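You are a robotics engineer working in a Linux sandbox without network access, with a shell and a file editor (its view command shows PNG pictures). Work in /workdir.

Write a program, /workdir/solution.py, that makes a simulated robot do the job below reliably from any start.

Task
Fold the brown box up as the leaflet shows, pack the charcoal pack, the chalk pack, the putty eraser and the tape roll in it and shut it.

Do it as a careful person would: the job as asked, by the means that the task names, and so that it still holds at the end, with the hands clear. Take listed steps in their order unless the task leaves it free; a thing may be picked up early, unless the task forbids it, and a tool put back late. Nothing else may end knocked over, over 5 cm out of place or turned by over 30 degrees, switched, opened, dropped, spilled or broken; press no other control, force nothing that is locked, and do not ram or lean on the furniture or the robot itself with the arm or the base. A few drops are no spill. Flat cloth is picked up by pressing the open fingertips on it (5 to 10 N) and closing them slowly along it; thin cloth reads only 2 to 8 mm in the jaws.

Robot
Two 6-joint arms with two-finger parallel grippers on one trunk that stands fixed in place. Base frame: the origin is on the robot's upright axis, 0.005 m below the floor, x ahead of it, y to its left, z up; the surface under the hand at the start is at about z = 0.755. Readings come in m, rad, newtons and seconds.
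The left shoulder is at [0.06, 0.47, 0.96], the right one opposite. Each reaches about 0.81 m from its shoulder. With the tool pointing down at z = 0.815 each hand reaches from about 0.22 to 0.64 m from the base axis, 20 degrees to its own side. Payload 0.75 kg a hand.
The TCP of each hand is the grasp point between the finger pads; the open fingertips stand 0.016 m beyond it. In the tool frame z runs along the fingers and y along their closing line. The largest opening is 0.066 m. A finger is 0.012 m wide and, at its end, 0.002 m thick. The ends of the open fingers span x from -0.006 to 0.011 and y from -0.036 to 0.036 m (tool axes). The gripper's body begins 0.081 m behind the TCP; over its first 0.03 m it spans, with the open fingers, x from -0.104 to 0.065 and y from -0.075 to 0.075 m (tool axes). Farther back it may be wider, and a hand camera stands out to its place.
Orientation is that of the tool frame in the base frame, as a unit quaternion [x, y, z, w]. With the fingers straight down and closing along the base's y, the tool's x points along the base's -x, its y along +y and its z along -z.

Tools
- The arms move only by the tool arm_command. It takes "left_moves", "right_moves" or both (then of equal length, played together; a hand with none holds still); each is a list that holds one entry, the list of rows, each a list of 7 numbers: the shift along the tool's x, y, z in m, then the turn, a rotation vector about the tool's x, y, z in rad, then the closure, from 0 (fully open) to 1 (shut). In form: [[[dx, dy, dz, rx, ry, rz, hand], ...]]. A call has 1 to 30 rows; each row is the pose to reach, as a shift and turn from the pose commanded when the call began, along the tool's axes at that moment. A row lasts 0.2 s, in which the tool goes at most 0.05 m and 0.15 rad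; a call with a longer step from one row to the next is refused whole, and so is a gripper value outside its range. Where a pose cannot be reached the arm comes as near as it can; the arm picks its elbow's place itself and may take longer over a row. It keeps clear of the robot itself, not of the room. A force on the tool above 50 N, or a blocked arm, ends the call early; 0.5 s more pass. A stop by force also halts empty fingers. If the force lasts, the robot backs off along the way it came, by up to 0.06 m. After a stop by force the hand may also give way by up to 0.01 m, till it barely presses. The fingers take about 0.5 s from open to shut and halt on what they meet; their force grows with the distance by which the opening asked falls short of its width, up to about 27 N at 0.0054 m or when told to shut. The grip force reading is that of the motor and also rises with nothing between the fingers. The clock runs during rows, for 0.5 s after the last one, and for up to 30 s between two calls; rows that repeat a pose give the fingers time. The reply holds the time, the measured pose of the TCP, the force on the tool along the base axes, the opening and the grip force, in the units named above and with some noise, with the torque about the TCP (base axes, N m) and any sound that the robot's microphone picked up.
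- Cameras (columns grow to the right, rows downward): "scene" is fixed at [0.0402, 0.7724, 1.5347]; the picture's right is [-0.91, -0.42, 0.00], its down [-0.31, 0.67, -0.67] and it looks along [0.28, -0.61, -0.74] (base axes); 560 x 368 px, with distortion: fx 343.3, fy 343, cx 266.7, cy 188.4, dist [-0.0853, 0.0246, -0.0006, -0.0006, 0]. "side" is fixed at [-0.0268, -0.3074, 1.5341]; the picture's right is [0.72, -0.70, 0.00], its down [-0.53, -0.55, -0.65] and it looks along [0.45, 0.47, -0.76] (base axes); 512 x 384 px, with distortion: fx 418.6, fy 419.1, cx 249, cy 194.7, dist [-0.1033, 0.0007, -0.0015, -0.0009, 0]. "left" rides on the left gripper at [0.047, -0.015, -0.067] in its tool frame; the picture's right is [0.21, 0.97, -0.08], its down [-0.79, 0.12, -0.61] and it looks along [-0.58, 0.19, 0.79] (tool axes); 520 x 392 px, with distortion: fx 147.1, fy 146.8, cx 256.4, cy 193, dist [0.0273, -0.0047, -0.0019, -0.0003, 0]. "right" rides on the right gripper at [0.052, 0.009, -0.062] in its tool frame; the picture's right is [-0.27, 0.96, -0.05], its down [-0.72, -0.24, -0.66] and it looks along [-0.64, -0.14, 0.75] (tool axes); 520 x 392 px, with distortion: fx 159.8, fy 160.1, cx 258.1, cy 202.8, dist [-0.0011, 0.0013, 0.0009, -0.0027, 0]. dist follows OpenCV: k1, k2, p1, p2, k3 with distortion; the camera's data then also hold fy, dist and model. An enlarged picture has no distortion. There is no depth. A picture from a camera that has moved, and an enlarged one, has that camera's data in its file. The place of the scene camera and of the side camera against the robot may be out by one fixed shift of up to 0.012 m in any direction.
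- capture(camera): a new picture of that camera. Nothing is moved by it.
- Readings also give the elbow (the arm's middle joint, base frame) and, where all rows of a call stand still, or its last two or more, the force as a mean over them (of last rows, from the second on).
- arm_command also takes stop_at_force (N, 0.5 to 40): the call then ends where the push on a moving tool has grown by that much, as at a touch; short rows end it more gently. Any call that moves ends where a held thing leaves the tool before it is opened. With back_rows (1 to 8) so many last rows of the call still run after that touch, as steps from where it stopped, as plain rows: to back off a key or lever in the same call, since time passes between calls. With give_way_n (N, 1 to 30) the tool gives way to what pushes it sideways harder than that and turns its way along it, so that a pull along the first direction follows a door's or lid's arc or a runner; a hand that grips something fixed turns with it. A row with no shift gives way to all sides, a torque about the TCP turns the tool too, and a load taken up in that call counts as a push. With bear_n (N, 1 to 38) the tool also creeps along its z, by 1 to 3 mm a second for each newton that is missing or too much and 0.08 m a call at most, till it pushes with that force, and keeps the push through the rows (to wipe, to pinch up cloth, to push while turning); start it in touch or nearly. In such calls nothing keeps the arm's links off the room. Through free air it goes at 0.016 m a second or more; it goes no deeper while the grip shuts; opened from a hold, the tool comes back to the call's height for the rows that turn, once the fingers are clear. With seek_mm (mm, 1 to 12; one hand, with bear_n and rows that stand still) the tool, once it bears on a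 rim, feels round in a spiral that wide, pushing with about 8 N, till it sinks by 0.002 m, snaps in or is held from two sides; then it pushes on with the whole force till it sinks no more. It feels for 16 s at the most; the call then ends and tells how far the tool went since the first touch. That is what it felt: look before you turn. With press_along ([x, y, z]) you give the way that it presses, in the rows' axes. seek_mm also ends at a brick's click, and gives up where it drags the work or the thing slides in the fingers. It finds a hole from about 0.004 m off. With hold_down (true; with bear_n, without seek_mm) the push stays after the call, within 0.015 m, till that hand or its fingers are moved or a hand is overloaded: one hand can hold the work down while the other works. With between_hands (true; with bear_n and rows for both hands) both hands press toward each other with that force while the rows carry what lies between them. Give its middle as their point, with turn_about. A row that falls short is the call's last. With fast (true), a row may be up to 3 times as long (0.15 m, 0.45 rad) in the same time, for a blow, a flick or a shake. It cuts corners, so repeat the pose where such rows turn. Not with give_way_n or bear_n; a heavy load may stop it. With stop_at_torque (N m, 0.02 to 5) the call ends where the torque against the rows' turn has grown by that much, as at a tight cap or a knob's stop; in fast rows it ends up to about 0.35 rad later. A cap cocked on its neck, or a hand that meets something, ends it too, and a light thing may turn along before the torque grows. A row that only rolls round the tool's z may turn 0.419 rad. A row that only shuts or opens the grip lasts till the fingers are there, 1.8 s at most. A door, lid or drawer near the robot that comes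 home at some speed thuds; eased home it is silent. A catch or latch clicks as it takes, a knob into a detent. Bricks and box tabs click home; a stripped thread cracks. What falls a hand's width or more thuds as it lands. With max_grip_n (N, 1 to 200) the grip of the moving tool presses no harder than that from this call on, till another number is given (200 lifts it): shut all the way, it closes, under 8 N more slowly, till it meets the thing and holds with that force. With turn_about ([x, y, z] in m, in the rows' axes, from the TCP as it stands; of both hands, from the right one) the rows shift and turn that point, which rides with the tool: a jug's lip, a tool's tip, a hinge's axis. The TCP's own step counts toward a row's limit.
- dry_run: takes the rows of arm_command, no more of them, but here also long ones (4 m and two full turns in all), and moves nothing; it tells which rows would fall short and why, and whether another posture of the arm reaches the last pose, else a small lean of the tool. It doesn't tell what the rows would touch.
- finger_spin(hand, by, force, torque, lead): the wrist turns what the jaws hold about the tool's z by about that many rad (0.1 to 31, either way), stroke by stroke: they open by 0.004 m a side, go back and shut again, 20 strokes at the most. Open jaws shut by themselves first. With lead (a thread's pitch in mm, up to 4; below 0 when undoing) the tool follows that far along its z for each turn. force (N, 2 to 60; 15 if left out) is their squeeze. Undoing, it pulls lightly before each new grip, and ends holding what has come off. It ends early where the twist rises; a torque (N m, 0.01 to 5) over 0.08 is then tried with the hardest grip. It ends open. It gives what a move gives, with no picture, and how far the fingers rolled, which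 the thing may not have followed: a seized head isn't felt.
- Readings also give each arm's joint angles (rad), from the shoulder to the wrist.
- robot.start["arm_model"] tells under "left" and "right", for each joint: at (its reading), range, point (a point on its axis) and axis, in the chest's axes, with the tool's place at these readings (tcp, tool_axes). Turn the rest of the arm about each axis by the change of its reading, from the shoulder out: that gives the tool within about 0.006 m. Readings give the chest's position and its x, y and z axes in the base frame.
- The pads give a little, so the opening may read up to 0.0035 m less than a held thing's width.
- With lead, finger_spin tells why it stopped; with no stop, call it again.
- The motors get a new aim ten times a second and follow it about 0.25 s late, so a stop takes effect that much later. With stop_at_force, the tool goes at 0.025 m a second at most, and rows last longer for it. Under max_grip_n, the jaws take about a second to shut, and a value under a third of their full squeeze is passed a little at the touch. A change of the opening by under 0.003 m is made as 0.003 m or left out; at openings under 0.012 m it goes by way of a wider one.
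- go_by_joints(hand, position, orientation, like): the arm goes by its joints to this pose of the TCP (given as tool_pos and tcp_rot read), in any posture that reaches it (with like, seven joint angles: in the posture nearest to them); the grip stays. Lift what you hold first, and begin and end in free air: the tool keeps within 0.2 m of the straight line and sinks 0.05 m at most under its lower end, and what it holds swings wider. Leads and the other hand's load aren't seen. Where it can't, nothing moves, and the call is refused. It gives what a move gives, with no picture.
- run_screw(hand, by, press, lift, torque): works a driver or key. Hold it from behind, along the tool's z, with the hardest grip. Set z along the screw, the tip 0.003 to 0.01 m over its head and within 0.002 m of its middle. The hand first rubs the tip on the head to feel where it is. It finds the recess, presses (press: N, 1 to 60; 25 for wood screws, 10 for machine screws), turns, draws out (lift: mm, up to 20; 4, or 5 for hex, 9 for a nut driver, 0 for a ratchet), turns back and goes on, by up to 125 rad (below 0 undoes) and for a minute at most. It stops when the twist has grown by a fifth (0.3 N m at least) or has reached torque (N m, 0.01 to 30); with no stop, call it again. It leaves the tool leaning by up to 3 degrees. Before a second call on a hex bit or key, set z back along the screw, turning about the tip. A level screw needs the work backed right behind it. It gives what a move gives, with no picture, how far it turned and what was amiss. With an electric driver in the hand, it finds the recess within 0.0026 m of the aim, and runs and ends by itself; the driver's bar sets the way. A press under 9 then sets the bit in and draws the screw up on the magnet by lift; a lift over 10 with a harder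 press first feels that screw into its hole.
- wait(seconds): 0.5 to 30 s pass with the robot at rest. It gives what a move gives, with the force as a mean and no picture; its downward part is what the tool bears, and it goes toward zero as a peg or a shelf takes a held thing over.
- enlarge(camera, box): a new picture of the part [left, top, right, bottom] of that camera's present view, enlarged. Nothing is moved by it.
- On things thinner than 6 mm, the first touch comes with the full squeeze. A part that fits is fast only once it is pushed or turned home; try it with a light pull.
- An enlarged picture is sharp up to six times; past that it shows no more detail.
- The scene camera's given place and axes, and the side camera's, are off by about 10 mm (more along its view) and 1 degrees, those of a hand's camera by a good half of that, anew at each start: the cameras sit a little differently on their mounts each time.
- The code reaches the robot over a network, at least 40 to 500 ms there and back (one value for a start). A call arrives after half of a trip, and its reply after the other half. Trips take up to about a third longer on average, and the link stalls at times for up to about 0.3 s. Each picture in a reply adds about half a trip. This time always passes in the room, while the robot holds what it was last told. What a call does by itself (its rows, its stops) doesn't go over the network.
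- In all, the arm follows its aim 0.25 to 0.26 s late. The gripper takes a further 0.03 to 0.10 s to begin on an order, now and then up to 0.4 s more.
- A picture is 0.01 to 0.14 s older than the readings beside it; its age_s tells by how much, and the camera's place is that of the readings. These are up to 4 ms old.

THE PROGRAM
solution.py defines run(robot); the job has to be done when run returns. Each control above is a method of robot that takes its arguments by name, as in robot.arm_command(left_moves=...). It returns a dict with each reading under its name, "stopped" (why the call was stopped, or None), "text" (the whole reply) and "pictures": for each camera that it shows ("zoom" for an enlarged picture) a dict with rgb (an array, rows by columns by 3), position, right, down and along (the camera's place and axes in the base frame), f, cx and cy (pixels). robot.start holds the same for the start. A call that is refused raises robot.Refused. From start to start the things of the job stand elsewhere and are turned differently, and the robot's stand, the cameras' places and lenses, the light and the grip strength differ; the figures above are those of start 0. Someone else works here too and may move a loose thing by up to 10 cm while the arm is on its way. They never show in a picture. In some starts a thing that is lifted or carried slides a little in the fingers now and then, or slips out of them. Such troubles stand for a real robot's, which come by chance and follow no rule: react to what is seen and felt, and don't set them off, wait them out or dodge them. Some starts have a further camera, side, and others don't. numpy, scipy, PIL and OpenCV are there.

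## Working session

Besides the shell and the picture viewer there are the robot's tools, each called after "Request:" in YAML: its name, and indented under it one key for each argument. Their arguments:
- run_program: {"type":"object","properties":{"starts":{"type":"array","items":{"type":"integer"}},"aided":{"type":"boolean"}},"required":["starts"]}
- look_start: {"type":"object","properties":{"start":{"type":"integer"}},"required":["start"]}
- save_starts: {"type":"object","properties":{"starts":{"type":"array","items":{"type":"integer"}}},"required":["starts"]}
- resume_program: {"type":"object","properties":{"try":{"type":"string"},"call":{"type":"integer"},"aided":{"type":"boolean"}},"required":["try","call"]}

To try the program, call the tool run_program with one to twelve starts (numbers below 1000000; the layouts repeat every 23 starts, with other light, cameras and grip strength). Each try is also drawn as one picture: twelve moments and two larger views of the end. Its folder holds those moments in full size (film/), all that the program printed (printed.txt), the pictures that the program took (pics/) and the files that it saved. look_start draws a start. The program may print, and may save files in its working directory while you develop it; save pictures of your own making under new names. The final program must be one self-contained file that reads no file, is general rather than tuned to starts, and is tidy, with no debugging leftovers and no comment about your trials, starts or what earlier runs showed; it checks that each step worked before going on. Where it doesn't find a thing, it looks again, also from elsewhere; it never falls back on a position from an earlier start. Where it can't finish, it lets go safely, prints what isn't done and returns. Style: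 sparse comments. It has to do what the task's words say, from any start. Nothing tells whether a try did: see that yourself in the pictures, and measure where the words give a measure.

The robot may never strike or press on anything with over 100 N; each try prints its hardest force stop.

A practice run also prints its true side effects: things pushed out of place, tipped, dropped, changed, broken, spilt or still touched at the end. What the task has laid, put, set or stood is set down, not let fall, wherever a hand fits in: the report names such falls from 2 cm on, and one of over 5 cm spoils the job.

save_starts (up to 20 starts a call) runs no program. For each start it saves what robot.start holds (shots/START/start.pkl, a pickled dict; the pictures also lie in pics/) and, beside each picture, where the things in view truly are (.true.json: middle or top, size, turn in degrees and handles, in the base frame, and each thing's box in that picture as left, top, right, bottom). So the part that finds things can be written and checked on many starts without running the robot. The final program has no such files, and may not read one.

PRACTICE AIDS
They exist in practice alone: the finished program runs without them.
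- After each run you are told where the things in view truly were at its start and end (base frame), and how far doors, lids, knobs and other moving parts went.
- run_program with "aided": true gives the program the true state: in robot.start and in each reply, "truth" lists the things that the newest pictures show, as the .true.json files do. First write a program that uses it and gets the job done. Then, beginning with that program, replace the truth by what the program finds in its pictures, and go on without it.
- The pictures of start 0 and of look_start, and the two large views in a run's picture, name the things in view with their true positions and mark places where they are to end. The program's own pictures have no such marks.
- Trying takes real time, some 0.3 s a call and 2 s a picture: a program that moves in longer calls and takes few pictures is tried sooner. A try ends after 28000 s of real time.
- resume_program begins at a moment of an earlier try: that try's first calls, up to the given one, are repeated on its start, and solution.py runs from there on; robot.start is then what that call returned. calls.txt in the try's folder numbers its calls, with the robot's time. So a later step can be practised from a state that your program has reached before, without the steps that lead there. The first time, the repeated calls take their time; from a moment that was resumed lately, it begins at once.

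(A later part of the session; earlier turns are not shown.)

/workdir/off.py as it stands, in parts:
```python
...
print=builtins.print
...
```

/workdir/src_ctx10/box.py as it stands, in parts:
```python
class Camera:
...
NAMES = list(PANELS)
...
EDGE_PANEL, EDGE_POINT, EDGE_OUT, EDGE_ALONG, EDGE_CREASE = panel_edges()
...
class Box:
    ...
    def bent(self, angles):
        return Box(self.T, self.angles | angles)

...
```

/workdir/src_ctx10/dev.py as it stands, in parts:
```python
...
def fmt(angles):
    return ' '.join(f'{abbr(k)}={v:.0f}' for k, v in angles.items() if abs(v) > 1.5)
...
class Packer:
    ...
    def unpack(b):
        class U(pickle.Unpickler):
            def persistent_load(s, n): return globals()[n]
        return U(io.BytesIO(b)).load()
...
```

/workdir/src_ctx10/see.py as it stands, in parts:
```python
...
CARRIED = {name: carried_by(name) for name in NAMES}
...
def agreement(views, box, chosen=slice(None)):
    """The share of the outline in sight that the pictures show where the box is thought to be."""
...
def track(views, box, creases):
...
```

```bash
cd /workdir && grep -v THINGS runs/073_start7/log.txt | sed -n '1,60p' | sed 's/(the readings are from after the stop)//; s/the commanded pose is now the measured one//' | cut -c1-220 | tail -42; cat src/shut.py; grep -n "LOOK" runs/073_start12/log.txt | tail -8
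```

```text
#94 LOOK [494,305] 6 d[0,0] a0.98 
#94 SURVEY [494. 305. 761.] off [-2.  0. -0.] agree 0.39 edge [0.28, 0.08] board [470. -49.] [132. 349.   8.]
CHECKPOINT 00 call 94
#114 LOOK [421,256] 1 d[0,1] a0.74 s-=22(-0)
#130 LOOK [427,257] 1 d[1,0] a0.87 s-=38(+0)
#148 LOOK [436,257] 1 d[1,0] a0.88 s-=49(+0)
#165 LOOK [409,255] 0 d[1,0] a0.82 s-=81(-1)
CHECKPOINT 01 call 165
#186 LOOK [399,254] 1 d[1,0] a0.81 s+=8(-1)
#208 LOOK [398,254] 1 d[1,0] a0.79 s+=14(-1)
#225 LOOK [394,255] 1 d[1,1] a0.76 s+=34(-0)
#241 LOOK [390,256] 1 d[1,0] a0.76 s+=47(-1)
  #245 ! stopped in row 11 (left hand): the held thing left the tool; 
#260 LOOK [412,256] 0 d[1,1] a0.85 s+=82(+0)
CHECKPOINT 02 call 260
#289 LOOK [416,254] -2 d[1,0] a0.87 fe-=87(+0)
CHECKPOINT 03 call 289
#313 LOOK [410,252] 0 d[1,0] a0.83 fe+=88(-0)
CHECKPOINT 04 call 313
#341 LOOK [410,258] 1 d[1,0] a0.72 front=52(-1) top=4(+1) inner=2(+1)
CHECKPOINT 05 call 341
#358 LOOK [409,255] 1 d[2,0] a0.73 front=51(-1) top=4(-1) inner=56(+3)
CHECKPOINT 06 call 358
  #378 ! stopped in row 7 (left hand): the force on the tool passed its limit at 50 N  (hand on the other arm); 
#378 TROUBLE 7 stopped in row 7 (left hand): the force on the tool passed its limit at 50 N  (hand on the other arm);  @ lock_front:1600 pinch_front:1576 move:456
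#402 LOOK [414,275] 2 d[2,0] a0.67 front=41(+59) top=5(+19) inner=67(+87)
  #414 ! stopped in row 8 (right hand): the force on the tool passed its limit at 50 N ; 
#414 TROUBLE 7 stopped in row 8 (right hand): the force on the tool passed its limit at 50 N ;  @ lock_front:1598 tuck_inner:1560 move:456
#438 LOOK [416,289] 3 d[2,-1] a0.65 front=52(+51) top=5(+13) inner=67(+92)
#439 TROUBLE 7 the hands are in each other's way @ lock_front:1595 choose_both:1002
#455 LOOK [416,289] 3 d[2,-1] a0.65 front=52(+51) top=5(+13) inner=67(+96)
#468 LOOK [417,230] 1 d[1,1] a0.69 front=52(+51) top=5(+13) inner=67(+96)
  #481 ! stopped in row 8 (right hand): the force on the tool passed its limit at 50 N ; 
#481 TROUBLE 7 stopped in row 8 (right hand): the force on the tool passed its limit at 50 N ;  @ lock_front:1598 tuck_inner:1560 move:456
#505 LOOK [422,246] 1 d[1,1] a0.69 front=54(+48) top=6(+13) inner=67(+96)
  #520 ! stopped in row 9 (right hand): the force on the tool passed its limit at 50 N ; 
#520 TROUBLE 7 stopped in row 9 (right hand): the force on the tool passed its limit at 50 N ;  @ lock_front:1598 tuck_inner:1560 move:456
#544 LOOK [425,247] 1 d[2,1] a0.68 front=54(+47) top=5(+14) inner=67(+95)
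  #558 ! stopped in row 9 (right hand): the force on the tool passed its limit at 50 N ; 
#558 TROUBLE 7 stopped in row 9 (right hand): the force on the tool passed its limit at 50 N ;  @ lock_front:1598 tuck_inner:1560 move:456
#END GAVE UP stopped in row 9 (right hand): the force on the tool passed its limit at 50 N ; 
CHECKPOINT end call 558


class Closer(Loader):
    def ajar(self, opening, flap=None):
        """The box with its lid this many degrees short of shut."""
        return self.box.bent({'back': min(180 - opening, 90), 'lid': max(90 - opening, 0), 'flap': flap or self.box.angles['flap']})

    def on_lid(self, s, opening, off=0):
        place = self.ajar(opening).point('lid', 0, np.interp(opening, (40, 110), (255, 300)), -1.5 - off)
        x, _, z = apply(inv(self.box.crease('back')), place) / MM
        return s.at(self.box, x, z, np.interp(opening, (25, 90, 155), (-25, -38, -62)), 0)

    def on_flap(self, s, roll, opening, flap, off=0):
        """The lower fingertip lies on the flap, the upper one covers the lid."""
        x, _, z = apply(inv(self.box.crease('front')), self.ajar(opening, flap).point('flap', 0, 346, -1.5 - off)) / MM
        gap = (22 * math.sin(flap * DEG) + np.interp(flap, (75, 90), (5, 2))) / math.sin((opening - roll) * DEG)
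        return s.at(self.box, x, z, roll, gap, -1), gap * MM

    def tuck_flap(self):
        """The left hand brings the lid over and backs the box up, while the right one bends the flap in behind the front wall."""
        rig, left, right = self.rig, self.left, self.right
        first, rest = 180 - self.box.angles['back'] - self.box.angles['lid'], self.box.angles['flap']

        def pushing(s):
            return [backed(self.on_lid(s, first, 22), 35), self.on_lid(s, first, 22)] + [self.on_lid(s, a) for a in (*np.linspace(first, 40, 10), 20)]

        def catching(grip):
            return [self.on_flap(*grip, *stage)[0] for stage in ((24, rest, 20), (23, rest, 6), (19, rest + 3))]

        def backing(option):
            s, roll = option
            return [s.at(self.box, x, z, roll, 0) for x, z in ((-22, 75), (-22, 36), (-2.5, 36), (120, 85), (120, 64), (120, 48))]

        poses = pushing(self.steady(self.ridge_holds((0, -30)), stances('back', [0]), pushing, Box(self.box.T)))
        self.travel(left, poses[0], 0)
        rig.move(left, poses[1:-1])
        rig.move(right, [raised(right.goal, 12), backed(raised(right.goal, 12), 60)], step=5 * MM)
        rig.move(left, poses[-1:], step=5 * MM)
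        self.box = self.ajar(20)
        grip = self.choose(right, [(cost - roll / 12, (s, roll)) for cost, s in stances('front', (0, -20), (0, 10, -10)) for roll in range(-20, -61, -5)], catching, 35 * MM)
        poses = catching(grip)
        self.travel(right, poses[0], self.on_flap(*grip, 19, rest)[1])
        rig.move(right, poses[1:2])
        rig.settle(right)
        rig.move(right, poses[2:], step=3 * MM)
        self.rise(left, 40)
        options = [(cost + abs(roll + 40) / 60, (s, roll)) for cost, s in stances('back', [grip[0].along]) for roll in (-30, -40, -50)]
        behind = backing(self.choose(left, options, backing, 0))
        self.travel(left, behind[0], 0)
        rig.move(left, behind[1:2])
        rig.settle(left)
        rig.move(left, behind[2:3], step=3 * MM)
        for opening, flap in [*zip(np.linspace(19, 16, 8), np.linspace(rest + 6, 106, 8)), (15, 107), (13.5, 107), (12, 106), (10, 104), (8, 102)]:
            push = self.way(0, 3.5 * min((flap - rest) / (100 - rest), 1))
            rig.steer({right: (*self.on_flap(*grip, opening, flap), push), left: (behind[2], 0, -push)})
        rig.move(right, [right.goal])
        rig.move(left, behind[1::-1] + behind[3:4], step=7 * MM)
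        rig.move(left, behind[4:5], step=3 * MM)
        rig.move(right, [pose(None, self.way(0, v, w) * MM) @ right.goal for v, w in ((-8, 3), (-30, 20))], step=3 * MM)
        rig.move(left, behind[5:], step=3 * MM, push=-4 * EZ)
        self.box = self.ajar(3, 90)
        self.withdraw(right)
        self.rise(left, 50)

    def press_lid(self):
        arm, spot = self.left, self.at(0, -62, 46.5)
        T = self.choose(arm, [(abs(turn) / 900, self.leaning(arm, spot, turn)) for turn in (0, 90, -90)], lambda T: [raised(T, 70), T], 0)
        self.approach(arm, T, 0, 70, 40)
        for force in (2, 4, 6, 9, 12, 16):
            if arm.error()[2] > -1 * MM:
                break
            self.rig.move(arm, [T], push=-force * EZ, rest=1)
        self.dwell(10)
        self.box = self.ajar(0, 88)
        self.withdraw(arm)

    def shut(self):
        for attempt in range(4):
            self.look({'back': (50, 3), 'lid': (45, 20), 'flap': (60, 25)}, ['base'])
            opening = 180 - self.box.angles['back'] - self.box.angles['lid']
            if attempt and opening < 6:
                return
            if opening > 10:
                if self.box.angles['flap'] < 46:
                    self.fold_flap()
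                self.tuck_flap()
            self.press_lid()
        raise Trouble('the lid does not stay shut')
53:#714 LOOK [394,139] -6 d[0,1] a0.66 top=75(+13) inner=103(-13)
55:#754 LOOK [392,140] -6 d[1,0] a0.63 top=75(+13) inner=103(-13)
59:#787 LOOK [392,140] -6 d[1,0] a0.63 top=75(+13) inner=103(-13)
60:#807 LOOK [392,140] -6 d[1,0] a0.62 top=75(+13) inner=103(-13)
63:#840 LOOK [392,140] -6 d[1,0] a0.63 top=75(+13) inner=103(-13)
64:#860 LOOK [392,140] -6 d[1,0] a0.62 top=75(+13) inner=103(-13)
66:#903 LOOK [392,140] -6 d[1,0] a0.62 top=75(+13) inner=103(-13)
69:#944 LOOK [392,140] -6 d[1,0] a0.63 top=75(+13) inner=103(-13)
```

```bash
cd /workdir && cat src/watch.py
```

```text
WORK_PLACE = np.array([0.45, 0.18, 0.753])
FRONT_STATION = (0.405, 0.235)
LID_STATION = (0.40, 0.11)
PACK_STATION = (0.39, 0.01)
FREE_DEPTH = 0.37
HAND_CAMERA = np.array([50, 0, -65]) * MM


class Stance:
    """Hand poses across a crease: x into the parent panel, z up from it (mm), roll toward the parent (degrees)."""

    def __init__(self, name, along, flip, tilt):
        self.name, self.along, self.flip, self.tilt = name, along, flip, tilt

    def at(self, box, x, z, roll, gap, finger=1):
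        R = rot(EY * roll * DEG) @ rot(EX * self.tilt * DEG) @ np.c_[self.flip * EY, self.flip * EX, -EZ]
        tip = TIP + (EY * finger * self.flip * gap / 2 - EX * 8.5 * np.sign(self.tilt * self.flip)) * MM
        return box.crease(self.name, self.along) @ pose(R, np.array([x, 0, z]) * MM - R @ tip)

    def gripping(self, box, radius, angle, lag=3):
        return self.at(box, -radius * math.cos(angle * DEG), radius * math.sin(angle * DEG), angle + lag - 90, 0)


def stances(name, places, tilts=(0, 10, -10, 20, -20, 30, -30)):
    return [(abs(along - places[0]) / 300 + abs(tilt) / 60, Stance(name, along, flip, tilt)) for along in places for flip in (1, -1) for tilt in tilts]


def endwise(box, name, along, end, radius, angle, flip):
    """Hand pose that holds a panel by one end, the fingers lying along the crease."""
    R = rot(EY * angle * DEG)
    y, z = flip * R[:, 2], -end * EY
    tool = np.c_[np.cross(y, z), y, z]
    return box.crease(name, along) @ pose(tool, -R[:, 0] * radius * MM - tool @ TIP)


class Watcher(Mover):
    """Keeps track of the box and the things."""

    def __init__(self, robot):
        super().__init__(robot)
        self.fixed = {n: View(p, np.zeros(6)) for n, p in robot.start['pictures'].items() if n in ('scene', 'side')}
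        self.box, self.edge, self.wish = Box(pose(None, WORK_PLACE)), None, FRONT_STATION

    def at(self, u, v, w=0):
        return apply(self.box.T, np.array([u, v, w]) * MM)

    def way(self, u, v, w=0):
        return self.box.T[:3, :3] @ [u, v, w]

    def blockers(self):
        return np.vstack([self.left.blockers(), self.right.blockers()])

    def snapshot(self, arm):
        return View(self.rig.robot.capture(camera=arm.name)['pictures'][arm.name], arm.mount, arm, self.blockers())

    def overviews(self, centre, radius):
        views = []
        for name, cam in self.fixed.items():
            size = np.array(cam.rgb.shape[1::-1])
            middle = np.clip(cam.project(centre), 20, size - 20)
            half = radius / np.linalg.norm(centre - cam.T[:3, 3]) * cam.focal * [1, 0.8]
            window = np.r_[np.maximum(middle - half, 0), np.minimum(middle + half, size)].astype(int).tolist()
            views.append(View(self.rig.robot.enlarge(camera=name, box=window)['pictures']['zoom'], cam.mount, None, self.blockers()))
        return views

    def view_from(self, arm, target, bearing, distance=0.22, slant=25):
        """Takes a hand picture of the target from about this bearing (degrees)."""
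        def station(option):
            turn, slant, distance = option
            way = rot(EZ * (bearing + turn) * DEG) @ EX
            T = hand_pose(target, np.cross(way, EZ), way * (slant - 10) * DEG)
            eye = target + distance * (math.sin(slant * DEG) * way + math.cos(slant * DEG) * EZ)
            return [pose(T[:3, :3], eye - T[:3, :3] @ HAND_CAMERA)]

        options = [(abs(turn) / 100 + abs(more) / 60 + 6 * far, (turn, slant + more, distance + far))
                   for turn in range(-180, 180, 20) for more in (0, -15, 15, 30) for far in (0, 0.05, 0.1, 0.18)]
        self.travel(arm, station(self.choose(arm, options, station, touching=False))[0], FULL_GAP)
        self.rig.refresh(arm)
        return self.snapshot(arm)

    def wake(self):
        for arm in (self.left, self.right):
            self.rig.anchor(arm, pose(np.diag([-1., 1, -1]), arm.read[:3, 3] + 0.01 * EZ))
            arm.relax()

    def find_box(self):
        """Looks for the box all over the table."""
        guess = self.box = Box(pose(None, [*WORK_PLACE[:2], self.box.T[2, 3]]), self.box.angles)
        self.park(self.right)
        for bearing, shift in ((180, 0), (120, 0.12), (200, -0.12)):
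            views = [self.view_from(self.left, WORK_PLACE + (0.06 + shift) * EY, bearing, 0.42, 15)] + self.overviews(WORK_PLACE, 0.55)
            scores, boxes = zip(*[search(v, guess, (0.17, 0.28), 60 * DEG, 14 * MM) for v in views])
            if max(scores) > 0.55:
                self.box = boxes[0 if scores[0] > 0.55 else np.argmax(scores)]
                return views
        raise Trouble('the box is not to be seen')

    def survey(self):
        """Calibrates cameras and arms on the flat blank, and finds what else is on the table."""
        for errors in [cam.mount for cam in self.fixed.values()] + [x for arm in (self.left, self.right) for x in (arm.mount, arm.offsets)]:
            errors[:] = 0
        views = self.find_box()
        for arm, stations in ((self.left, ((0, 150, 100, 25), (-90, 120, 170, 40), (80, 130, -130, 10), (90, -110, 140, 35), (-90, -110, 60, 15),
                                           (-100, 100, -100, 30), (0, -130, 100, -15), (0, 280, -150, 30))),
                              (self.right, ((-40, -140, -100, 45), (-90, -110, -170, 35), (0, -290, -60, 20), (40, -290, -150, 25), (-60, -290, 150, 10)))):
            views += [self.view_from(arm, self.at(u, v), bearing, 0.22, slant) for u, v, bearing, slant in stations]
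            self.park(arm)
        views += [self.snapshot(self.right)] + self.overviews(self.at(0, 0), 0.4)
        self.box = calibrate(views, self.box)
        if np.mean([agreement([v], self.box) > 0.35 for v in views]) < 0.8:
            raise Trouble('the pictures of the box do not agree')
        self.edge = find_table_edge(views, self.box)
        self.far_limit = max(self.far_limit, self.edge[0] + 0.2 * self.edge[1] + FREE_DEPTH)
        self.board = find_board(views, self.box)
        close = self.board_views(((-70, 0, -90), (70, 0, -110)))
        self.board = find_board(close + views[-6:], self.box)
        self.find_things(close + views[-3:])
        touches = []
        for arm, spots in ((self.right, ((-75, -150), (30, -150), (-75, -40))), (self.left, ((-75, -120), (75, -120), (75, 120), (-75, 120)))):
            for u, v in spots:
                options = [(abs(turn) / 900, self.leaning(arm, self.at(u, v, 1.5), turn)) for turn in (0, 90, -90)]
                for T in self.ranked(arm, options, lambda T: [T, raised(T, 50)], 0):
                    touches.append(self.touch(arm, T))
                    break
            self.park(arm)
        touched = self.box = calibrate(views, self.box, touches)
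        self.look({})
        if np.linalg.norm((self.box.T - touched.T)[:3, 3]) > 25 * MM:
            raise Trouble('the box has moved')
        return views

    def look(self, creases, panels=None):
        """Measures the box's place and these creases (name: expected angle, and by how much it may differ)."""
        expected, spreads = ({k: pair[i] for k, pair in creases.items()} for i in (0, 1))
        for bearings, enough in (((215, 125), 0.66), ((170, 80, 250), 0.6), ((215, 125), 0.5)):
            guess = self.box = self.box.bent(expected)
            target = np.mean([guess.point(k, *PANELS[k][3].mean(0) / MM) for k in panels or creases or ['base']], 0)
            views = [self.view_from(self.left, target, bearing) for bearing in bearings] + self.overviews(self.at(0, 50, 30), 0.28)
            self.box = track(views, guess, spreads)
            share = agreement(views, self.box)
            if share > enough and np.linalg.norm((self.box.T - guess.T)[:3, 3]) < 0.05:
                return views
            if share < 0.5:
                self.find_box()
        raise Trouble('the box does not look as it should')

    def confirm(self, name, least, creases, panels=None):
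        self.look(creases, panels)
        if self.box.angles[name] < least:
            raise Trouble('a fold springs back too far')

    def resting(self, thing):
        """Puts the thing at the height of what lies under it."""
        centre = thing.T[:3, 3]
        centre[2] = self.table + 4 * MM
        if self.board_distance([centre]) == 0:
            centre[2] += 4 * MM
        elif panel_at(apply(inv(self.box.T), centre)[:2]) != 0:
            centre[2] -= 3 * MM
        centre[2] += thing.size[2] / 2 - 0.5 * MM
        return thing

    def find_things(self, views):
        step = 3 * MM
        points = grid((0.18, -0.42), (0.78, max(self.box.T[1, 3], 0.1) + 0.2), step, self.table + 24 * MM)
        flat = points.reshape(-1, 3)
        near = np.linalg.norm(flat - self.box.T[:3, 3], axis=1) < 0.24
        near |= self.board.distance(flat) < 0.13 if self.board else True
        allowed = (near & (flat[:, 0] > self.edge[0] + self.edge[1] * flat[:, 1])).reshape(points.shape[:2])
        self.things = {}
        for name in KINDS:
            for guess in islice(spot_thing(views, name, self.box, points, step, allowed), 3):
                thing, clearness = fit_thing(views, name, self.resting(guess), self.box)
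                if clearness > 0.6:
                    self.things[name] = thing
                    break

    def board_views(self, stations):
        middle = self.board.T[:3, 3] if self.board else self.at(0, -250)
        views = [self.view_from(self.right, middle + np.array([x, y, 0]) * MM, bearing, 0.27, 20) for x, y, bearing in stations]
        self.park(self.right)
        return views

    def look_for_things(self):
        self.park(self.right)
        views = self.look({})
        self.park(self.left)
        for stations in (((-70, 0, -90), (70, 0, -110)), ((-130, -70, -140), (130, -70, -150), (-130, 90, -60), (130, 90, -110))):
            views += self.board_views(stations)
            self.find_things(views)
            if len(self.things) == len(KINDS):
                return views
        raise Trouble('not to be seen: ' + ', '.join(KINDS.keys() - self.things.keys()))

    def station(self, wish):
        """The place nearest to the wished one where the box stands on the table, clear of the board."""
        P = apply(inv(self.box.T), placed(self.box.frames()[EDGE_PANEL], EDGE_POINT))[::4]
        self.wish, corners = wish, np.array([(-91.5, -96.5, 0), (-91.5, 96.5, 0)]) * MM
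        options = [(x, y, yaw) for x in np.arange(-0.01, 0.12, 0.005) for y in np.arange(0, 0.25, 0.005) for yaw in (-5, 0, 5)]
        for x, y, yaw in sorted(options, key=lambda o: math.hypot(1.5 * o[0], o[1], 0.002 * o[2])):
            T = pose(rot(EZ * yaw * DEG), [wish[0] + x, wish[1] + y, self.box.T[2, 3]])
            near = apply(T, corners)
            if (near[:, 0] - self.edge[0] - self.edge[1] * near[:, 1]).min() > 4 * MM and self.board_distance(apply(T, P)) > 22 * MM:
                return T
        return self.box.T

    def board_distance(self, points):
        return self.board.distance(points).min() if self.board else 1.0
```

```bash
cd /workdir && cat src/see.py && sed -n 1572,1578p solution.py | cut -c1-120 && cat ov.py && grep LOOK runs/073_start12/log.txt | cut -d' ' -f1,3,4,6- | tr '\n' ';' | sed 's/top=75(+13) inner=103(-13)//g' | cut -c1-1800
```

```text
TOUCH_SPREAD = 0.5 * MM


def pick(edges, which):
    return Edges(*(a[which] for a in edges))


def shifted(T, x):
    return pose(rot(x[3:]) @ T[:3, :3], T[:3, 3] + x[:3])


class View(Camera):
    def __init__(self, picture, mount, arm=None, blockers=()):
        super().__init__(picture)
        self.given, self.mount, self.arm, self.blockers = self.T, mount, arm, blockers
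        self.q = arm.q.copy() if arm else None
        self.slack = np.zeros(6)
        self.place()

    def place(self):
        self.T = (self.arm.correction(self.q) if self.arm else pose()) @ self.given @ small(self.mount) @ small(self.slack)
        return self.T

    def sees(self, points):
        eye = self.T[:3, 3]
        ways, free = units(points - eye), self.inside(self.project(points))
        for *centre, radius in self.blockers:
            offset = centre - eye
            if offset @ self.T[:3, 2] > radius:
                free &= ways @ offset < math.sqrt(offset @ offset - radius ** 2)
        return free

    def responses(self, edges, reach):
        """Strength of a card edge at each pixel step along the normals, and whether the colours there suit one."""
        spots = edges.px[:, None] + np.arange(-reach - 5, reach + 6)[None, :, None] * edges.normal[:, None]
        log = sample(self.log, spots)
        red, blue, warmth = log[..., 0], np.exp(log[..., 2]), log[..., 0] - log[..., 2]
        rise = (blue[:, 6:-4] - blue[:, 4:-6]) / np.maximum(blue[:, 7:-3], blue[:, 3:-7])
        cools = np.maximum(warmth[:, :-10], warmth[:, 3:-7]) - warmth[:, 7:-3] > 0.1
        lit = red > np.where(warmth > 0.45, math.log(25), math.log(85))
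        backed = edges.backed[:, None]
        strength = np.where(backed, np.abs(red[:, 6:-4] - red[:, 4:-6]), rise)
        return strength, lit[:, :-10] & self.inside(spots[:, 5:-5], 4) & (strength > 0.06) & np.where(backed, lit[:, 10:], cools)

    def match(self, edges, reach):
        if len(edges.px) == 0:
            return edges
        g, ok = self.responses(edges, reach)
        ok[:, [0, -1]] = False
        ok[:, 1:-1] &= (g[:, 1:-1] >= g[:, :-2]) & (g[:, 1:-1] > g[:, 2:])
        score = ok * np.minimum(g, 0.15) * np.exp(-0.5 * (np.arange(-reach, reach + 1) / reach) ** 2)
        i = np.flatnonzero(ok.any(1))
        j = score[i].argmax(1)
        a, b, c = g[i, j - 1], g[i, j], g[i, j + 1]
        shift = j - reach + 0.5 * (a - c) / np.minimum(a - 2 * b + c, -1e-6)
        return pick(edges, i)._replace(px=edges.px[i] + shift[:, None] * edges.normal[i])


def search(view, box, span, turn, step):
    """Tries shifts and turns of the box for the strongest card-to-table contrast along its outline."""
    _, _, P, across, _, backed = box.rims(view.T[:3, 3], slice(None, None, 6))
    centre = box.T[:3, 3]
    P, across = P[~backed] - centre, across[~backed] * max(0.7 * step, 3 * MM)
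    xs, ys = (np.arange(-round(s / step), round(s / step) + 1) * step for s in span)
    shifts = np.stack(np.meshgrid(xs, ys, [0.0]), -1).reshape(-1, 1, 3)
    warmth, best = view.log[..., 0] - view.log[..., 2], (-1.0, box)
    for yaw in np.arange(-round(turn / step / 4), round(turn / step / 4) + 1) * step * 4:
        px = view.project(np.vstack([P - across, P + across]) @ rot(EZ * yaw).T + centre + shifts)
        inner, outer = np.split(np.where(view.inside(px), sample(warmth, px), np.nan), 2, 1)
        score = np.nan_to_num(np.clip((inner - outer) / 0.15, -1, 1)).mean(1)
        if score.max() > best[0]:
            best = score.max(), Box(shifted(box.T, np.r_[shifts[score.argmax(), 0], 0, 0, yaw]), box.angles)
    return best


def adjust(views, matches, shape, unknowns, reach, touches=(), rounds=3):
    """Gauss-Newton on matched edge points. unknowns: (array, spread) pairs on which shape() and the views' places depend."""
    sigma = np.concatenate([s for _, s in unknowns])
    starts = np.cumsum([0] + [len(s) for _, s in unknowns])

    def twists(place, arrays):
        base, out = np.linalg.inv(place()), np.zeros(place().shape[:-2] + (6, len(sigma)))
        for (x, _), first in zip(unknowns, starts):
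            for k in range(len(x) if any(x is a for a in arrays) else 0):
                x[k] += 1e-6
                D = place() @ base / 1e-6
                x[k] -= 1e-6
                out[..., first + k] = np.concatenate([D[..., :3, 3], D[..., [2, 0, 1], [1, 2, 0]]], -1)
        place()
        return out

    owned = [[v.slack, v.mount] + ([v.arm.offsets] if v.arm else []) for v in views]
    shaping = [x for x, _ in unknowns if not any(x is a for own in owned for a in own)]
    for _ in range(rounds):
        H = np.diag(sigma ** -2.0)
        b = np.concatenate([x for x, _ in unknowns]) / sigma ** 2
        frames, moves = shape().frames(), twists(lambda: shape().frames(), shaping)
        for view, own, m in zip(views, owned, matches):
            if len(m.px) < 8:
                continue
            P = placed(frames[m.part], m.local)
            px = view.project(P)
            r = np.sum((px - m.px) * m.normal, 1)
            g = np.stack([np.sum((view.project(P + 1e-6 * e) - px) * m.normal, 1) for e in np.eye(3)], 1) / 1e-6
            J = np.einsum('ni,nik->nk', np.c_[g, np.cross(P, g)], (moves - twists(view.place, own))[m.part])
            w = np.where(m.backed, 0.25, 1) / (1 + (4 * r / reach) ** 2) / max(4, min(reach, 10) ** 2 / 2)
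            H += J.T @ (J * w[:, None])
            b += J.T @ (w * r)
        for arm, q, read in touches:
            P = apply(arm.correction(q), read)
            J = np.r_[EZ, np.cross(P, EZ)] @ (twists(lambda: arm.correction(q), [arm.offsets]) - moves[0]) / TOUCH_SPREAD
            H += np.outer(J, J)
            b += J * (P[2] - frames[0, 2, 3] - HALF_CARD) / TOUCH_SPREAD
        for (x, _), step in zip(unknowns, np.split(np.linalg.solve(H, b), starts[1:-1])):
            x -= step
        for view in views:
            view.place()


def outline(view, box):
    edges = box.contour(view)
    return pick(edges, ~edges.backed)


def lone_match(view, box):
    """Finds the flat blank's outline in one picture whose place is only roughly known."""
    _, seen = search(view, box, (0.08, 0.08), 10 * DEG, 8 * MM)
    move = np.zeros(6)

    def shape():
        return Box(shifted(seen.T, move))

    for reach in (14, 9, 6, 4):
        match = view.match(outline(view, shape()), reach)
        adjust([view], [match], shape, [(move, np.array([.015, .015, .015, .05, .05, .05]))], reach)
    match = view.match(outline(view, shape()), 2)
    return pick(match, slice(None if len(match.px) > 60 else 0))


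def calibrate(views, box, touches=()):
    """Fits joint offsets, camera mounts and the blank's pose to all pictures and touches of the flat blank."""
    move = np.zeros(6)

    def shape():
        return Box(shifted(box.T, move))

    unknowns = [(move, np.array([.04, .04, .012, 1e-6, 1e-6, .1]))]
    for v in views:
        if v.arm:
            unknowns += [(v.slack, np.repeat([0.6 * MM, 0.004], 3)), (v.mount, np.repeat([4 * MM, 0.007], 3)),
                         (v.arm.offsets, np.array([.01, .01, .012, .03, .03, .04]))]
        else:
            unknowns += [(v.mount, np.array([.008, .008, .014, .014, .014, .014]))]
    unknowns = list({id(x): (x, s) for x, s in unknowns}.values())
    if not touches:
        matches = [lone_match(v, box) for v in views]
        for reach in (200, 30, 8):
            adjust(views, matches, shape, unknowns, reach)
    for reach in (6, 4, 3):
        adjust(views, [v.match(outline(v, shape()), reach) for v in views], shape, unknowns, reach, touches)
    return shape()


def carried_by(name):
    def above(n):
        return n is not None and (n == name or above(PANELS[n][0]))
    return np.array([above(n) for n in NAMES])


CARRIED = {name: carried_by(name) for name in NAMES}


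def support(views, box, chosen):
    """How well the pictures bear out the chosen edge points: about +1 for each that is found, less for the others."""
    total = 0.0
    for view in views:
        edges = box.contour(view, chosen)
        if len(edges.px):
            g, ok = view.responses(edges, 1)
            total += np.sum(((np.minimum(g, 0.2) * ok).max(1) / 0.2 - 0.15) * np.where(edges.backed, 0.5, 1))
    return total


def scan(views, box, name, spread):
    chosen = np.flatnonzero(CARRIED[name][EDGE_PANEL])
    chosen = chosen[::1 + len(chosen) // 120]
    steps = np.arange(-3 * spread, 3 * spread + 1, 0.8 if name in ('back', 'lid') else 2.5)
    options = [(box.bent({name: box.angles[name] + d}), (d / spread) ** 2) for d in steps if -8 < box.angles[name] + d < 175]
    return max(options, key=lambda o: support(views, o[0], chosen) - o[1])[0]


def refine(views, box, creases, reaches, drift=(8 * MM, 0.05), trusted=slice(None)):
    """Fits the box's place on the table and the named creases (name: spread in degrees) to the pictures."""
    move, bend = np.zeros(3), np.zeros(len(creases))

    def shape():
        return Box(shifted(box.T, np.r_[move[:2], 0, 0, 0, move[2]]), box.angles | {k: box.angles[k] + d / DEG for k, d in zip(creases, bend)})

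    unknowns = [(move, np.array(drift)[[0, 0, 1]]), (bend, np.array(list(creases.values())) * DEG)]
    unknowns += [(v.slack, np.repeat([0.6 * MM, 0.004] if v.arm else [0.4 * MM, 0.0005], 3)) for v in views]
    for reach in reaches:
        edges = [shape().contour(v, trusted) for v in views]
        adjust(views, [v.match(pick(e, ~e.backed | (reach < 5)), reach) for v, e in zip(views, edges)], shape, unknowns, reach)
    return shape()


def agreement(views, box, chosen=slice(None)):
    """The share of the outline in sight that the pictures show where the box is thought to be."""
    found = expected = 0
    for view in views:
        edges = box.contour(view, chosen)
        edges = pick(edges, ~edges.backed & view.sees(placed(box.frames()[edges.part], edges.local)))
        found, expected = found + len(view.match(edges, 2).px), expected + len(edges.px)
    return found / max(expected, 30)


def track(views, box, creases):
    trusted = ~np.any([CARRIED[k] for k in creases] + [np.zeros(len(NAMES))], 0)[EDGE_PANEL]
    guesses = [box] + [search(v, box, (0.024, 0.024), 8 * DEG, 6 * MM)[1] for v in views[:1]]
    found = max((refine(views, g, {}, (12, 7, 4), trusted=trusted) for g in guesses), key=lambda b: agreement(views, b, trusted))
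    if agreement(views, found, trusted) < 0.5:
        guesses = [search(v, box, (0.12, 0.12), 40 * DEG, 10 * MM)[1] for v in views]
        found = max([found] + [refine(views, g, {}, (12, 7, 4), trusted=trusted) for g in guesses], key=lambda b: agreement(views, b, trusted))
    if creases.get('lid', 0) > 10:
        guesses = [scan(views, found.bent({'back': angle}), 'lid', creases['lid']) for angle in range(24, 91, 8)]
        found = max(guesses, key=lambda b: support(views, b, CARRIED['back'][EDGE_PANEL]))
    for name, spread in creases.items():
        found = scan(views, found, name, spread)
    return refine(views, found, creases, (6, 4, 3), (3 * MM, 0.02))
        """Takes the doubled wall over from the right hand. Rolling inward draws the inner wall down, which bends the wa
        arm, right, rig = self.left, self.right, self.rig
        poses, gaps = self.pinching(option)
        self.approach(arm, poses[0], gaps[0], 45, 10)
        rig.move(arm, poses[1:4], gaps[1:], step=3 * MM, push=-2 * EZ)
        self.sink(arm, 5, 11)
        for force, roll in zip((9, 15, 22, 200), np.linspace(option[1], 8, 4)):
# ov.py run/lookNNNN.pkl [t|e]  overlay of the true (t) or re-tracked (e) box
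from off import *
d=Packer.unpack(open(glob.glob('runs/'+sys.argv[1])[0],'rb').read())
def revive(vs):
    for v in vs:
        c=Camera(dict(rgb=v.rgb,position=[0,0,0],right=[1,0,0],down=[0,1,0],along=[0,0,1],f=1,cx=0,cy=0)); v.log=c.log
revive(d['views'])
box=d['true'] if sys.argv[2:]==['t'] else track(d['views'],d['guess'],{k:x[1] for k,x in d['creases'].items()})
print(fmt(box.angles),[round(agreement([v],box),2) for v in d['views']])
ims=[]
for v in d['views']:
    im=v.rgb.copy(); e=box.contour(v); ok=set(map(tuple,v.match(e,2).local.round(5)))
    for p,b,l in zip(e.px,e.backed,e.local.round(5)): cv2.circle(im,tuple(int(round(x)) for x in p),1,(0,0,255) if b else (0,255,0) if tuple(l) in ok else (255,0,0),-1)
    ims.append(cv2.copyMakeBorder(im,0,400-im.shape[0],0,max(0,570-im.shape[1]),0)[:,:570] if im.shape[0]<=400 else cv2.resize(im,(570,400)))
while len(ims)%2: ims.append(ims[0]*0)
Image.fromarray(np.vstack([np.hstack(ims[i:i+2]) for i in range(0,len(ims),2)])).save('v/m.png')
#105 [500,239] 4 a0.98 ;#125 [416,238] 0 a0.93 s-=21(-1);#141 [419,237] 0 a0.93 s-=38(-0);#158 [424,236] 0 a0.88 s-=59(-0);#177 [406,237] -1 a0.77 s-=81(-1);#196 [390,240] -1 a0.84 s+=7(-0);#216 [385,240] -1 a0.82 s+=6(-1);#237 [394,238] 1 a0.85 s+=13(-1);#256 [391,239] 1 a0.82 s+=33(-1);#275 [389,240] 0 a0.81 s+=45(-1);#293 [405,243] -1 a0.86 s+=82(-0);#321 [409,241] -3 a0.85 fe-=88(+0);#347 [406,239] -3 a0.82 fe+=88(-0);#370 [403,244] -3 a0.73 front=50(-1) top=11(+2) inner=2(+0);#385 [403,246] -3 a0.66 front=48(-1) top=13(+1) inner=54(+2);#432 [404,248] -3 a0.80 front=89(-0) top=84(+4) inner=95(-5);#460 [402,248] -3 a0.83 top=84(+4) inner=95(-5) be-=86(+1);#486 [401,246] -3 a0.87 top=84(+4) inner=95(-5) be+=86(+1);#508 [399,143] -6 a0.71 top=75(+13) inner=104(-13) back=32(+0) lid=-1(-1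);#532 [397,142] -5 a0.71 top=75(+13) back=31(+0) w-=62(+1);#556 [396,140] -6 a0.70 top=75(+13) back=30(+0) w+=59(-0);#571 [395,139] -6 a0.67 top=75(+13) back=29(-1) w-=97(-2);#587 [395,137] -6 a0.72 top=75(+13) back=28(-1) w+=97(+1);#611 [394,139] -6 a0.72 top=75(+13) back=28(-0) lid=-2(+0) flap=59(-1);#631 [394,139] -6 a0.68 ;#661 [394,139] -6 a0.67 ;#694 [394,139] -6 a0.66 ;#714 [394,139] -6 a0.66 ;#754 [392,140] -6 a0.63 ;#787 [392,140] -6 a0.63 ;#807 [392,140] -6 a0.62 ;#840 [392,140] -6 a0.63 ;#860 [392,140] -6 a0.62 ;#903 [392,140] -6 a0.62 ;#944 [392,140] -6 a0.63 ;
```

```bash
cd /workdir && python3 ov.py 073_start12/look0944.pkl
```

```text
front=89 top=88 inner=91 back=28 flap=58 s-=89 fe-=89 be-=87 w-=95 s+=89 fe+=89 be+=87 w+=98 [0.83, 0.86, 0.4, 0.55]
```

View /workdir/v/m.png

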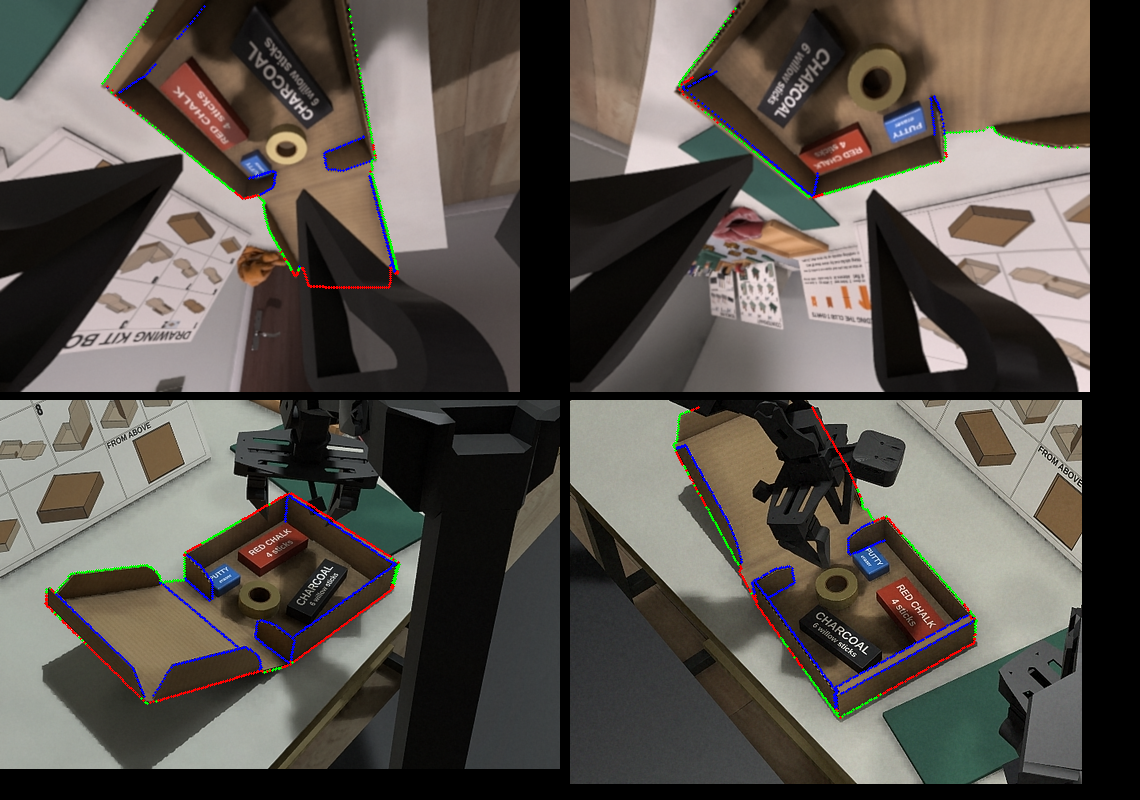

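```bash
cd /workdir && cat ev.py; cat > t6.py <<'EOF'
from off import *
def revive(vs):
    for v in vs:
        c=Camera(dict(rgb=v.rgb,position=[0,0,0],right=[1,0,0],down=[0,1,0],along=[0,0,1],f=1,cx=0,cy=0)); v.log=c.log
def get(p):
    d=Packer.unpack(open(glob.glob('runs/'+p)[0],'rb').read()); revive(d['views']); return d
if __name__=='__main__':
    d=get('073_start12/look0944.pkl'); cr={'back': (50, 3), 'lid': (45, 20), 'flap': (60, 25)}
    g=d['guess'].bent({k:v[0] for k,v in cr.items()})
    trusted = ~np.any([CARRIED[k] for k in cr] + [np.zeros(len(NAMES))], 0)[EDGE_PANEL]
    print(agreement(d['views'],g,trusted))
    b=track(d['views'],g,{k:v[1] for k,v in cr.items()})
    print(fmt(b.angles),b.T[:3,3],agreement(d['views'],b),[round(agreement([v],b),2) for v in d['views']])
EOF
python3 t6.py; sed -n '/^class Camera/,/^class Box/p' src/box.py | head -60
```

```text
# ev.py pattern [stride]: re-track saved looks, compare with truth
from off import *
import time
def revive(vs):
    for v in vs: v.log=Camera(dict(rgb=v.rgb,position=[0,0,0],right=[1,0,0],down=[0,1,0],along=[0,0,1],f=1,cx=0,cy=0)).log
fs=sorted(glob.glob('runs/'+sys.argv[1]))[::int(sys.argv[2]) if len(sys.argv)>2 else 1]; A=[];E=[];P=[]
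for f in fs:
    d=Packer.unpack(open(f,'rb').read()); revive(d['views']); t=d['true']
    b=track(d['views'],d['guess'],{k:x[1] for k,x in d['creases'].items()}); a=agreement(d['views'],b)
    e={k:b.angles[k]-t.angles[k] for k in d['creases']}; p=np.linalg.norm((inv(t.T)@b.T)[:2,3])*1000
    A.append(a); P.append(p); E+=list(e.values())
    if a<0.66 or p>2.5 or max(map(abs,e.values()),default=0)>5: print(f[5:],f'a{a:.2f} d{p:.1f}',' '.join(f'{abbr(k)}={t.angles[k]:.0f}({x:+.0f})' for k,x in e.items()))
print(len(A),'agree',np.percentile(A,[0,10,50]).round(2),'pos',np.percentile(P,[50,90,100]).round(1),'ang',np.percentile(np.abs(E),[50,90,100]).round(1))
0.6297520661157024
front=89 top=88 inner=91 back=28 flap=59 s-=89 fe-=89 be-=87 w-=95 s+=89 fe+=89 be+=87 w+=98 [0.393 0.14  0.753] 0.6227045075125208 [0.81, 0.86, 0.4, 0.55]
class Camera:
    def __init__(self, picture):
        self.rgb = np.ascontiguousarray(picture['rgb'], np.uint8)
        u, _, vt = np.linalg.svd(np.c_[picture['right'], picture['down'], picture['along']])
        self.T = pose(u @ vt, picture['position'])
        self.focal = np.array([picture['f'], picture.get('fy', picture['f'])], float)
        self.centre = np.array([picture['cx'], picture['cy']], float)
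        self.dist = np.array(picture.get('dist', np.zeros(5)), float)
        r = np.linspace(0, 2.5, 251)
        slope = np.gradient(r * (1 + self.dist[0] * r ** 2 + self.dist[1] * r ** 4 + self.dist[4] * r ** 6), r)
        self.limit = r[np.argmax(np.r_[slope[:-1] < 0.55, True])] ** 2
        self.log = np.log(cv2.GaussianBlur(self.rgb.astype(np.float32), (0, 0), 0.8) + 25)

    def project(self, points):
        d = (np.asarray(points, float) - self.T[:3, 3]) @ self.T[:3, :3]
        depth = np.maximum(d[..., 2], 1e-4)
        x, y = d[..., 0] / depth, d[..., 1] / depth
        k1, k2, p1, p2, k3 = self.dist
        r2 = x * x + y * y
        c = np.minimum(r2, self.limit)
        gain = 1 + c * (k1 + c * (k2 + c * k3)) + np.minimum(r2 - c, 1)
        fade = c / np.maximum(r2, 1e-12)
        return np.stack([x * gain + fade * (2 * p1 * x * y + p2 * (r2 + 2 * x * x)),
                         y * gain + fade * (p1 * (r2 + 2 * y * y) + 2 * p2 * x * y)], -1) * self.focal + self.centre

    def edge(self, points, across, along):
        px = self.project(points)
        normal = units(self.project(points + 1e-4 * along) - px)[:, ::-1] * [1, -1]
        return px, normal * np.sign(np.sum(normal * (self.project(points + 1e-4 * across) - px), 1))[:, None]

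    def rays(self, px):
        K = np.array([[self.focal[0], 0, self.centre[0]], [0, self.focal[1], self.centre[1]], [0, 0, 1]])
        xy = cv2.undistortPoints(np.asarray(px, float).reshape(-1, 1, 2), K, self.dist).reshape(-1, 2)
        return np.c_[xy, np.ones(len(xy))] @ self.T[:3, :3].T

    def inside(self, px, border=2):
        h, w = self.rgb.shape[:2]
        return (px[..., 0] > border) & (px[..., 1] > border) & (px[..., 0] < w - 1 - border) & (px[..., 1] < h - 1 - border)


def sample(image, px):
    flat = np.clip(px.reshape(-1, px.shape[-2], 2), -1e4, 1e4).astype(np.float32)
    out = cv2.remap(image, flat[..., 0], flat[..., 1], cv2.INTER_LINEAR, borderMode=cv2.BORDER_REPLICATE)
    return out.reshape(px.shape[:-1] + image.shape[2:])


def mirrored(half):
    return half + [(-u, v) for u, v in half[::-1]]


def die_cut():
    """Panels of the blank in mm: parent, a point on the crease, its axis, outline. u runs across, v toward the lid."""
    panels = {
        'base': (None, (0, 0), EX, mirrored([(91.5, -96.5), (91.5, 96.5)])),
        'front': ('base', (0, -96.5), -EX, mirrored([(93, -141.5), (93, -96.5)])),
        'top': ('front', (0, -141.5), -EX, mirrored([(89, -148.5), (89, -141.5)])),
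        'inner': ('top', (0, -148.5), -EX, mirrored([(33.5, -192), (35.5, -195), (65, -195), (67, -192), (86, -192), (89, -148.5)])),
        'back': ('base', (0, 96.5), EX, mirrored([(91.5, 96.5), (91.5, 141.5)])),
        'lid': ('back', (0, 141.5), EX, mirrored([(87.5, 141.5), (87.5, 324)])),
        'flap': ('lid', (0, 324), EX, mirrored([(81.5, 324), (70, 360)])),
```

```bash
cd /workdir && awk '$1>=950 && $1<=980' runs/073_start12/calls.txt | cut -c1-70 | grep -v arm_command; ls runs/073_start12/pics | tail -130 | head -30 | tr '\n' ' '
```

```text
952 2185.9 s capture
954 2190.6 s capture
955 2191.0 s enlarge
956 2191.4 s enlarge
958 2202.4 s capture
960 2207.6 s capture
962 2214.2 s capture
963 2214.5 s enlarge
964 2214.9 s enlarge
966 2226.6 s capture
967 2226.9 s enlarge
968 2227.3 s enlarge
970 2231.8 s capture
972 2236.3 s capture
973 2236.7 s enlarge
974 2237.1 s enlarge
976 2248.3 s capture
977 2248.7 s enlarge
978 2249.1 s enlarge
854_left.json 854_left.png 856_left.json 856_left.png 857_zoom.json 857_zoom.png 858_zoom.json 858_zoom.png 860_left.json 860_left.png 862_left.json 862_left.png 864_left.json 864_left.png 865_zoom.json 865_zoom.png 866_zoom.json 866_zoom.png 868_left.json 868_left.png 870_left.json 870_left.png 871_zoom.json 871_zoom.png 872_zoom.json 872_zoom.png 875_right.json 875_right.png 877_right.json 877_right.png 
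```

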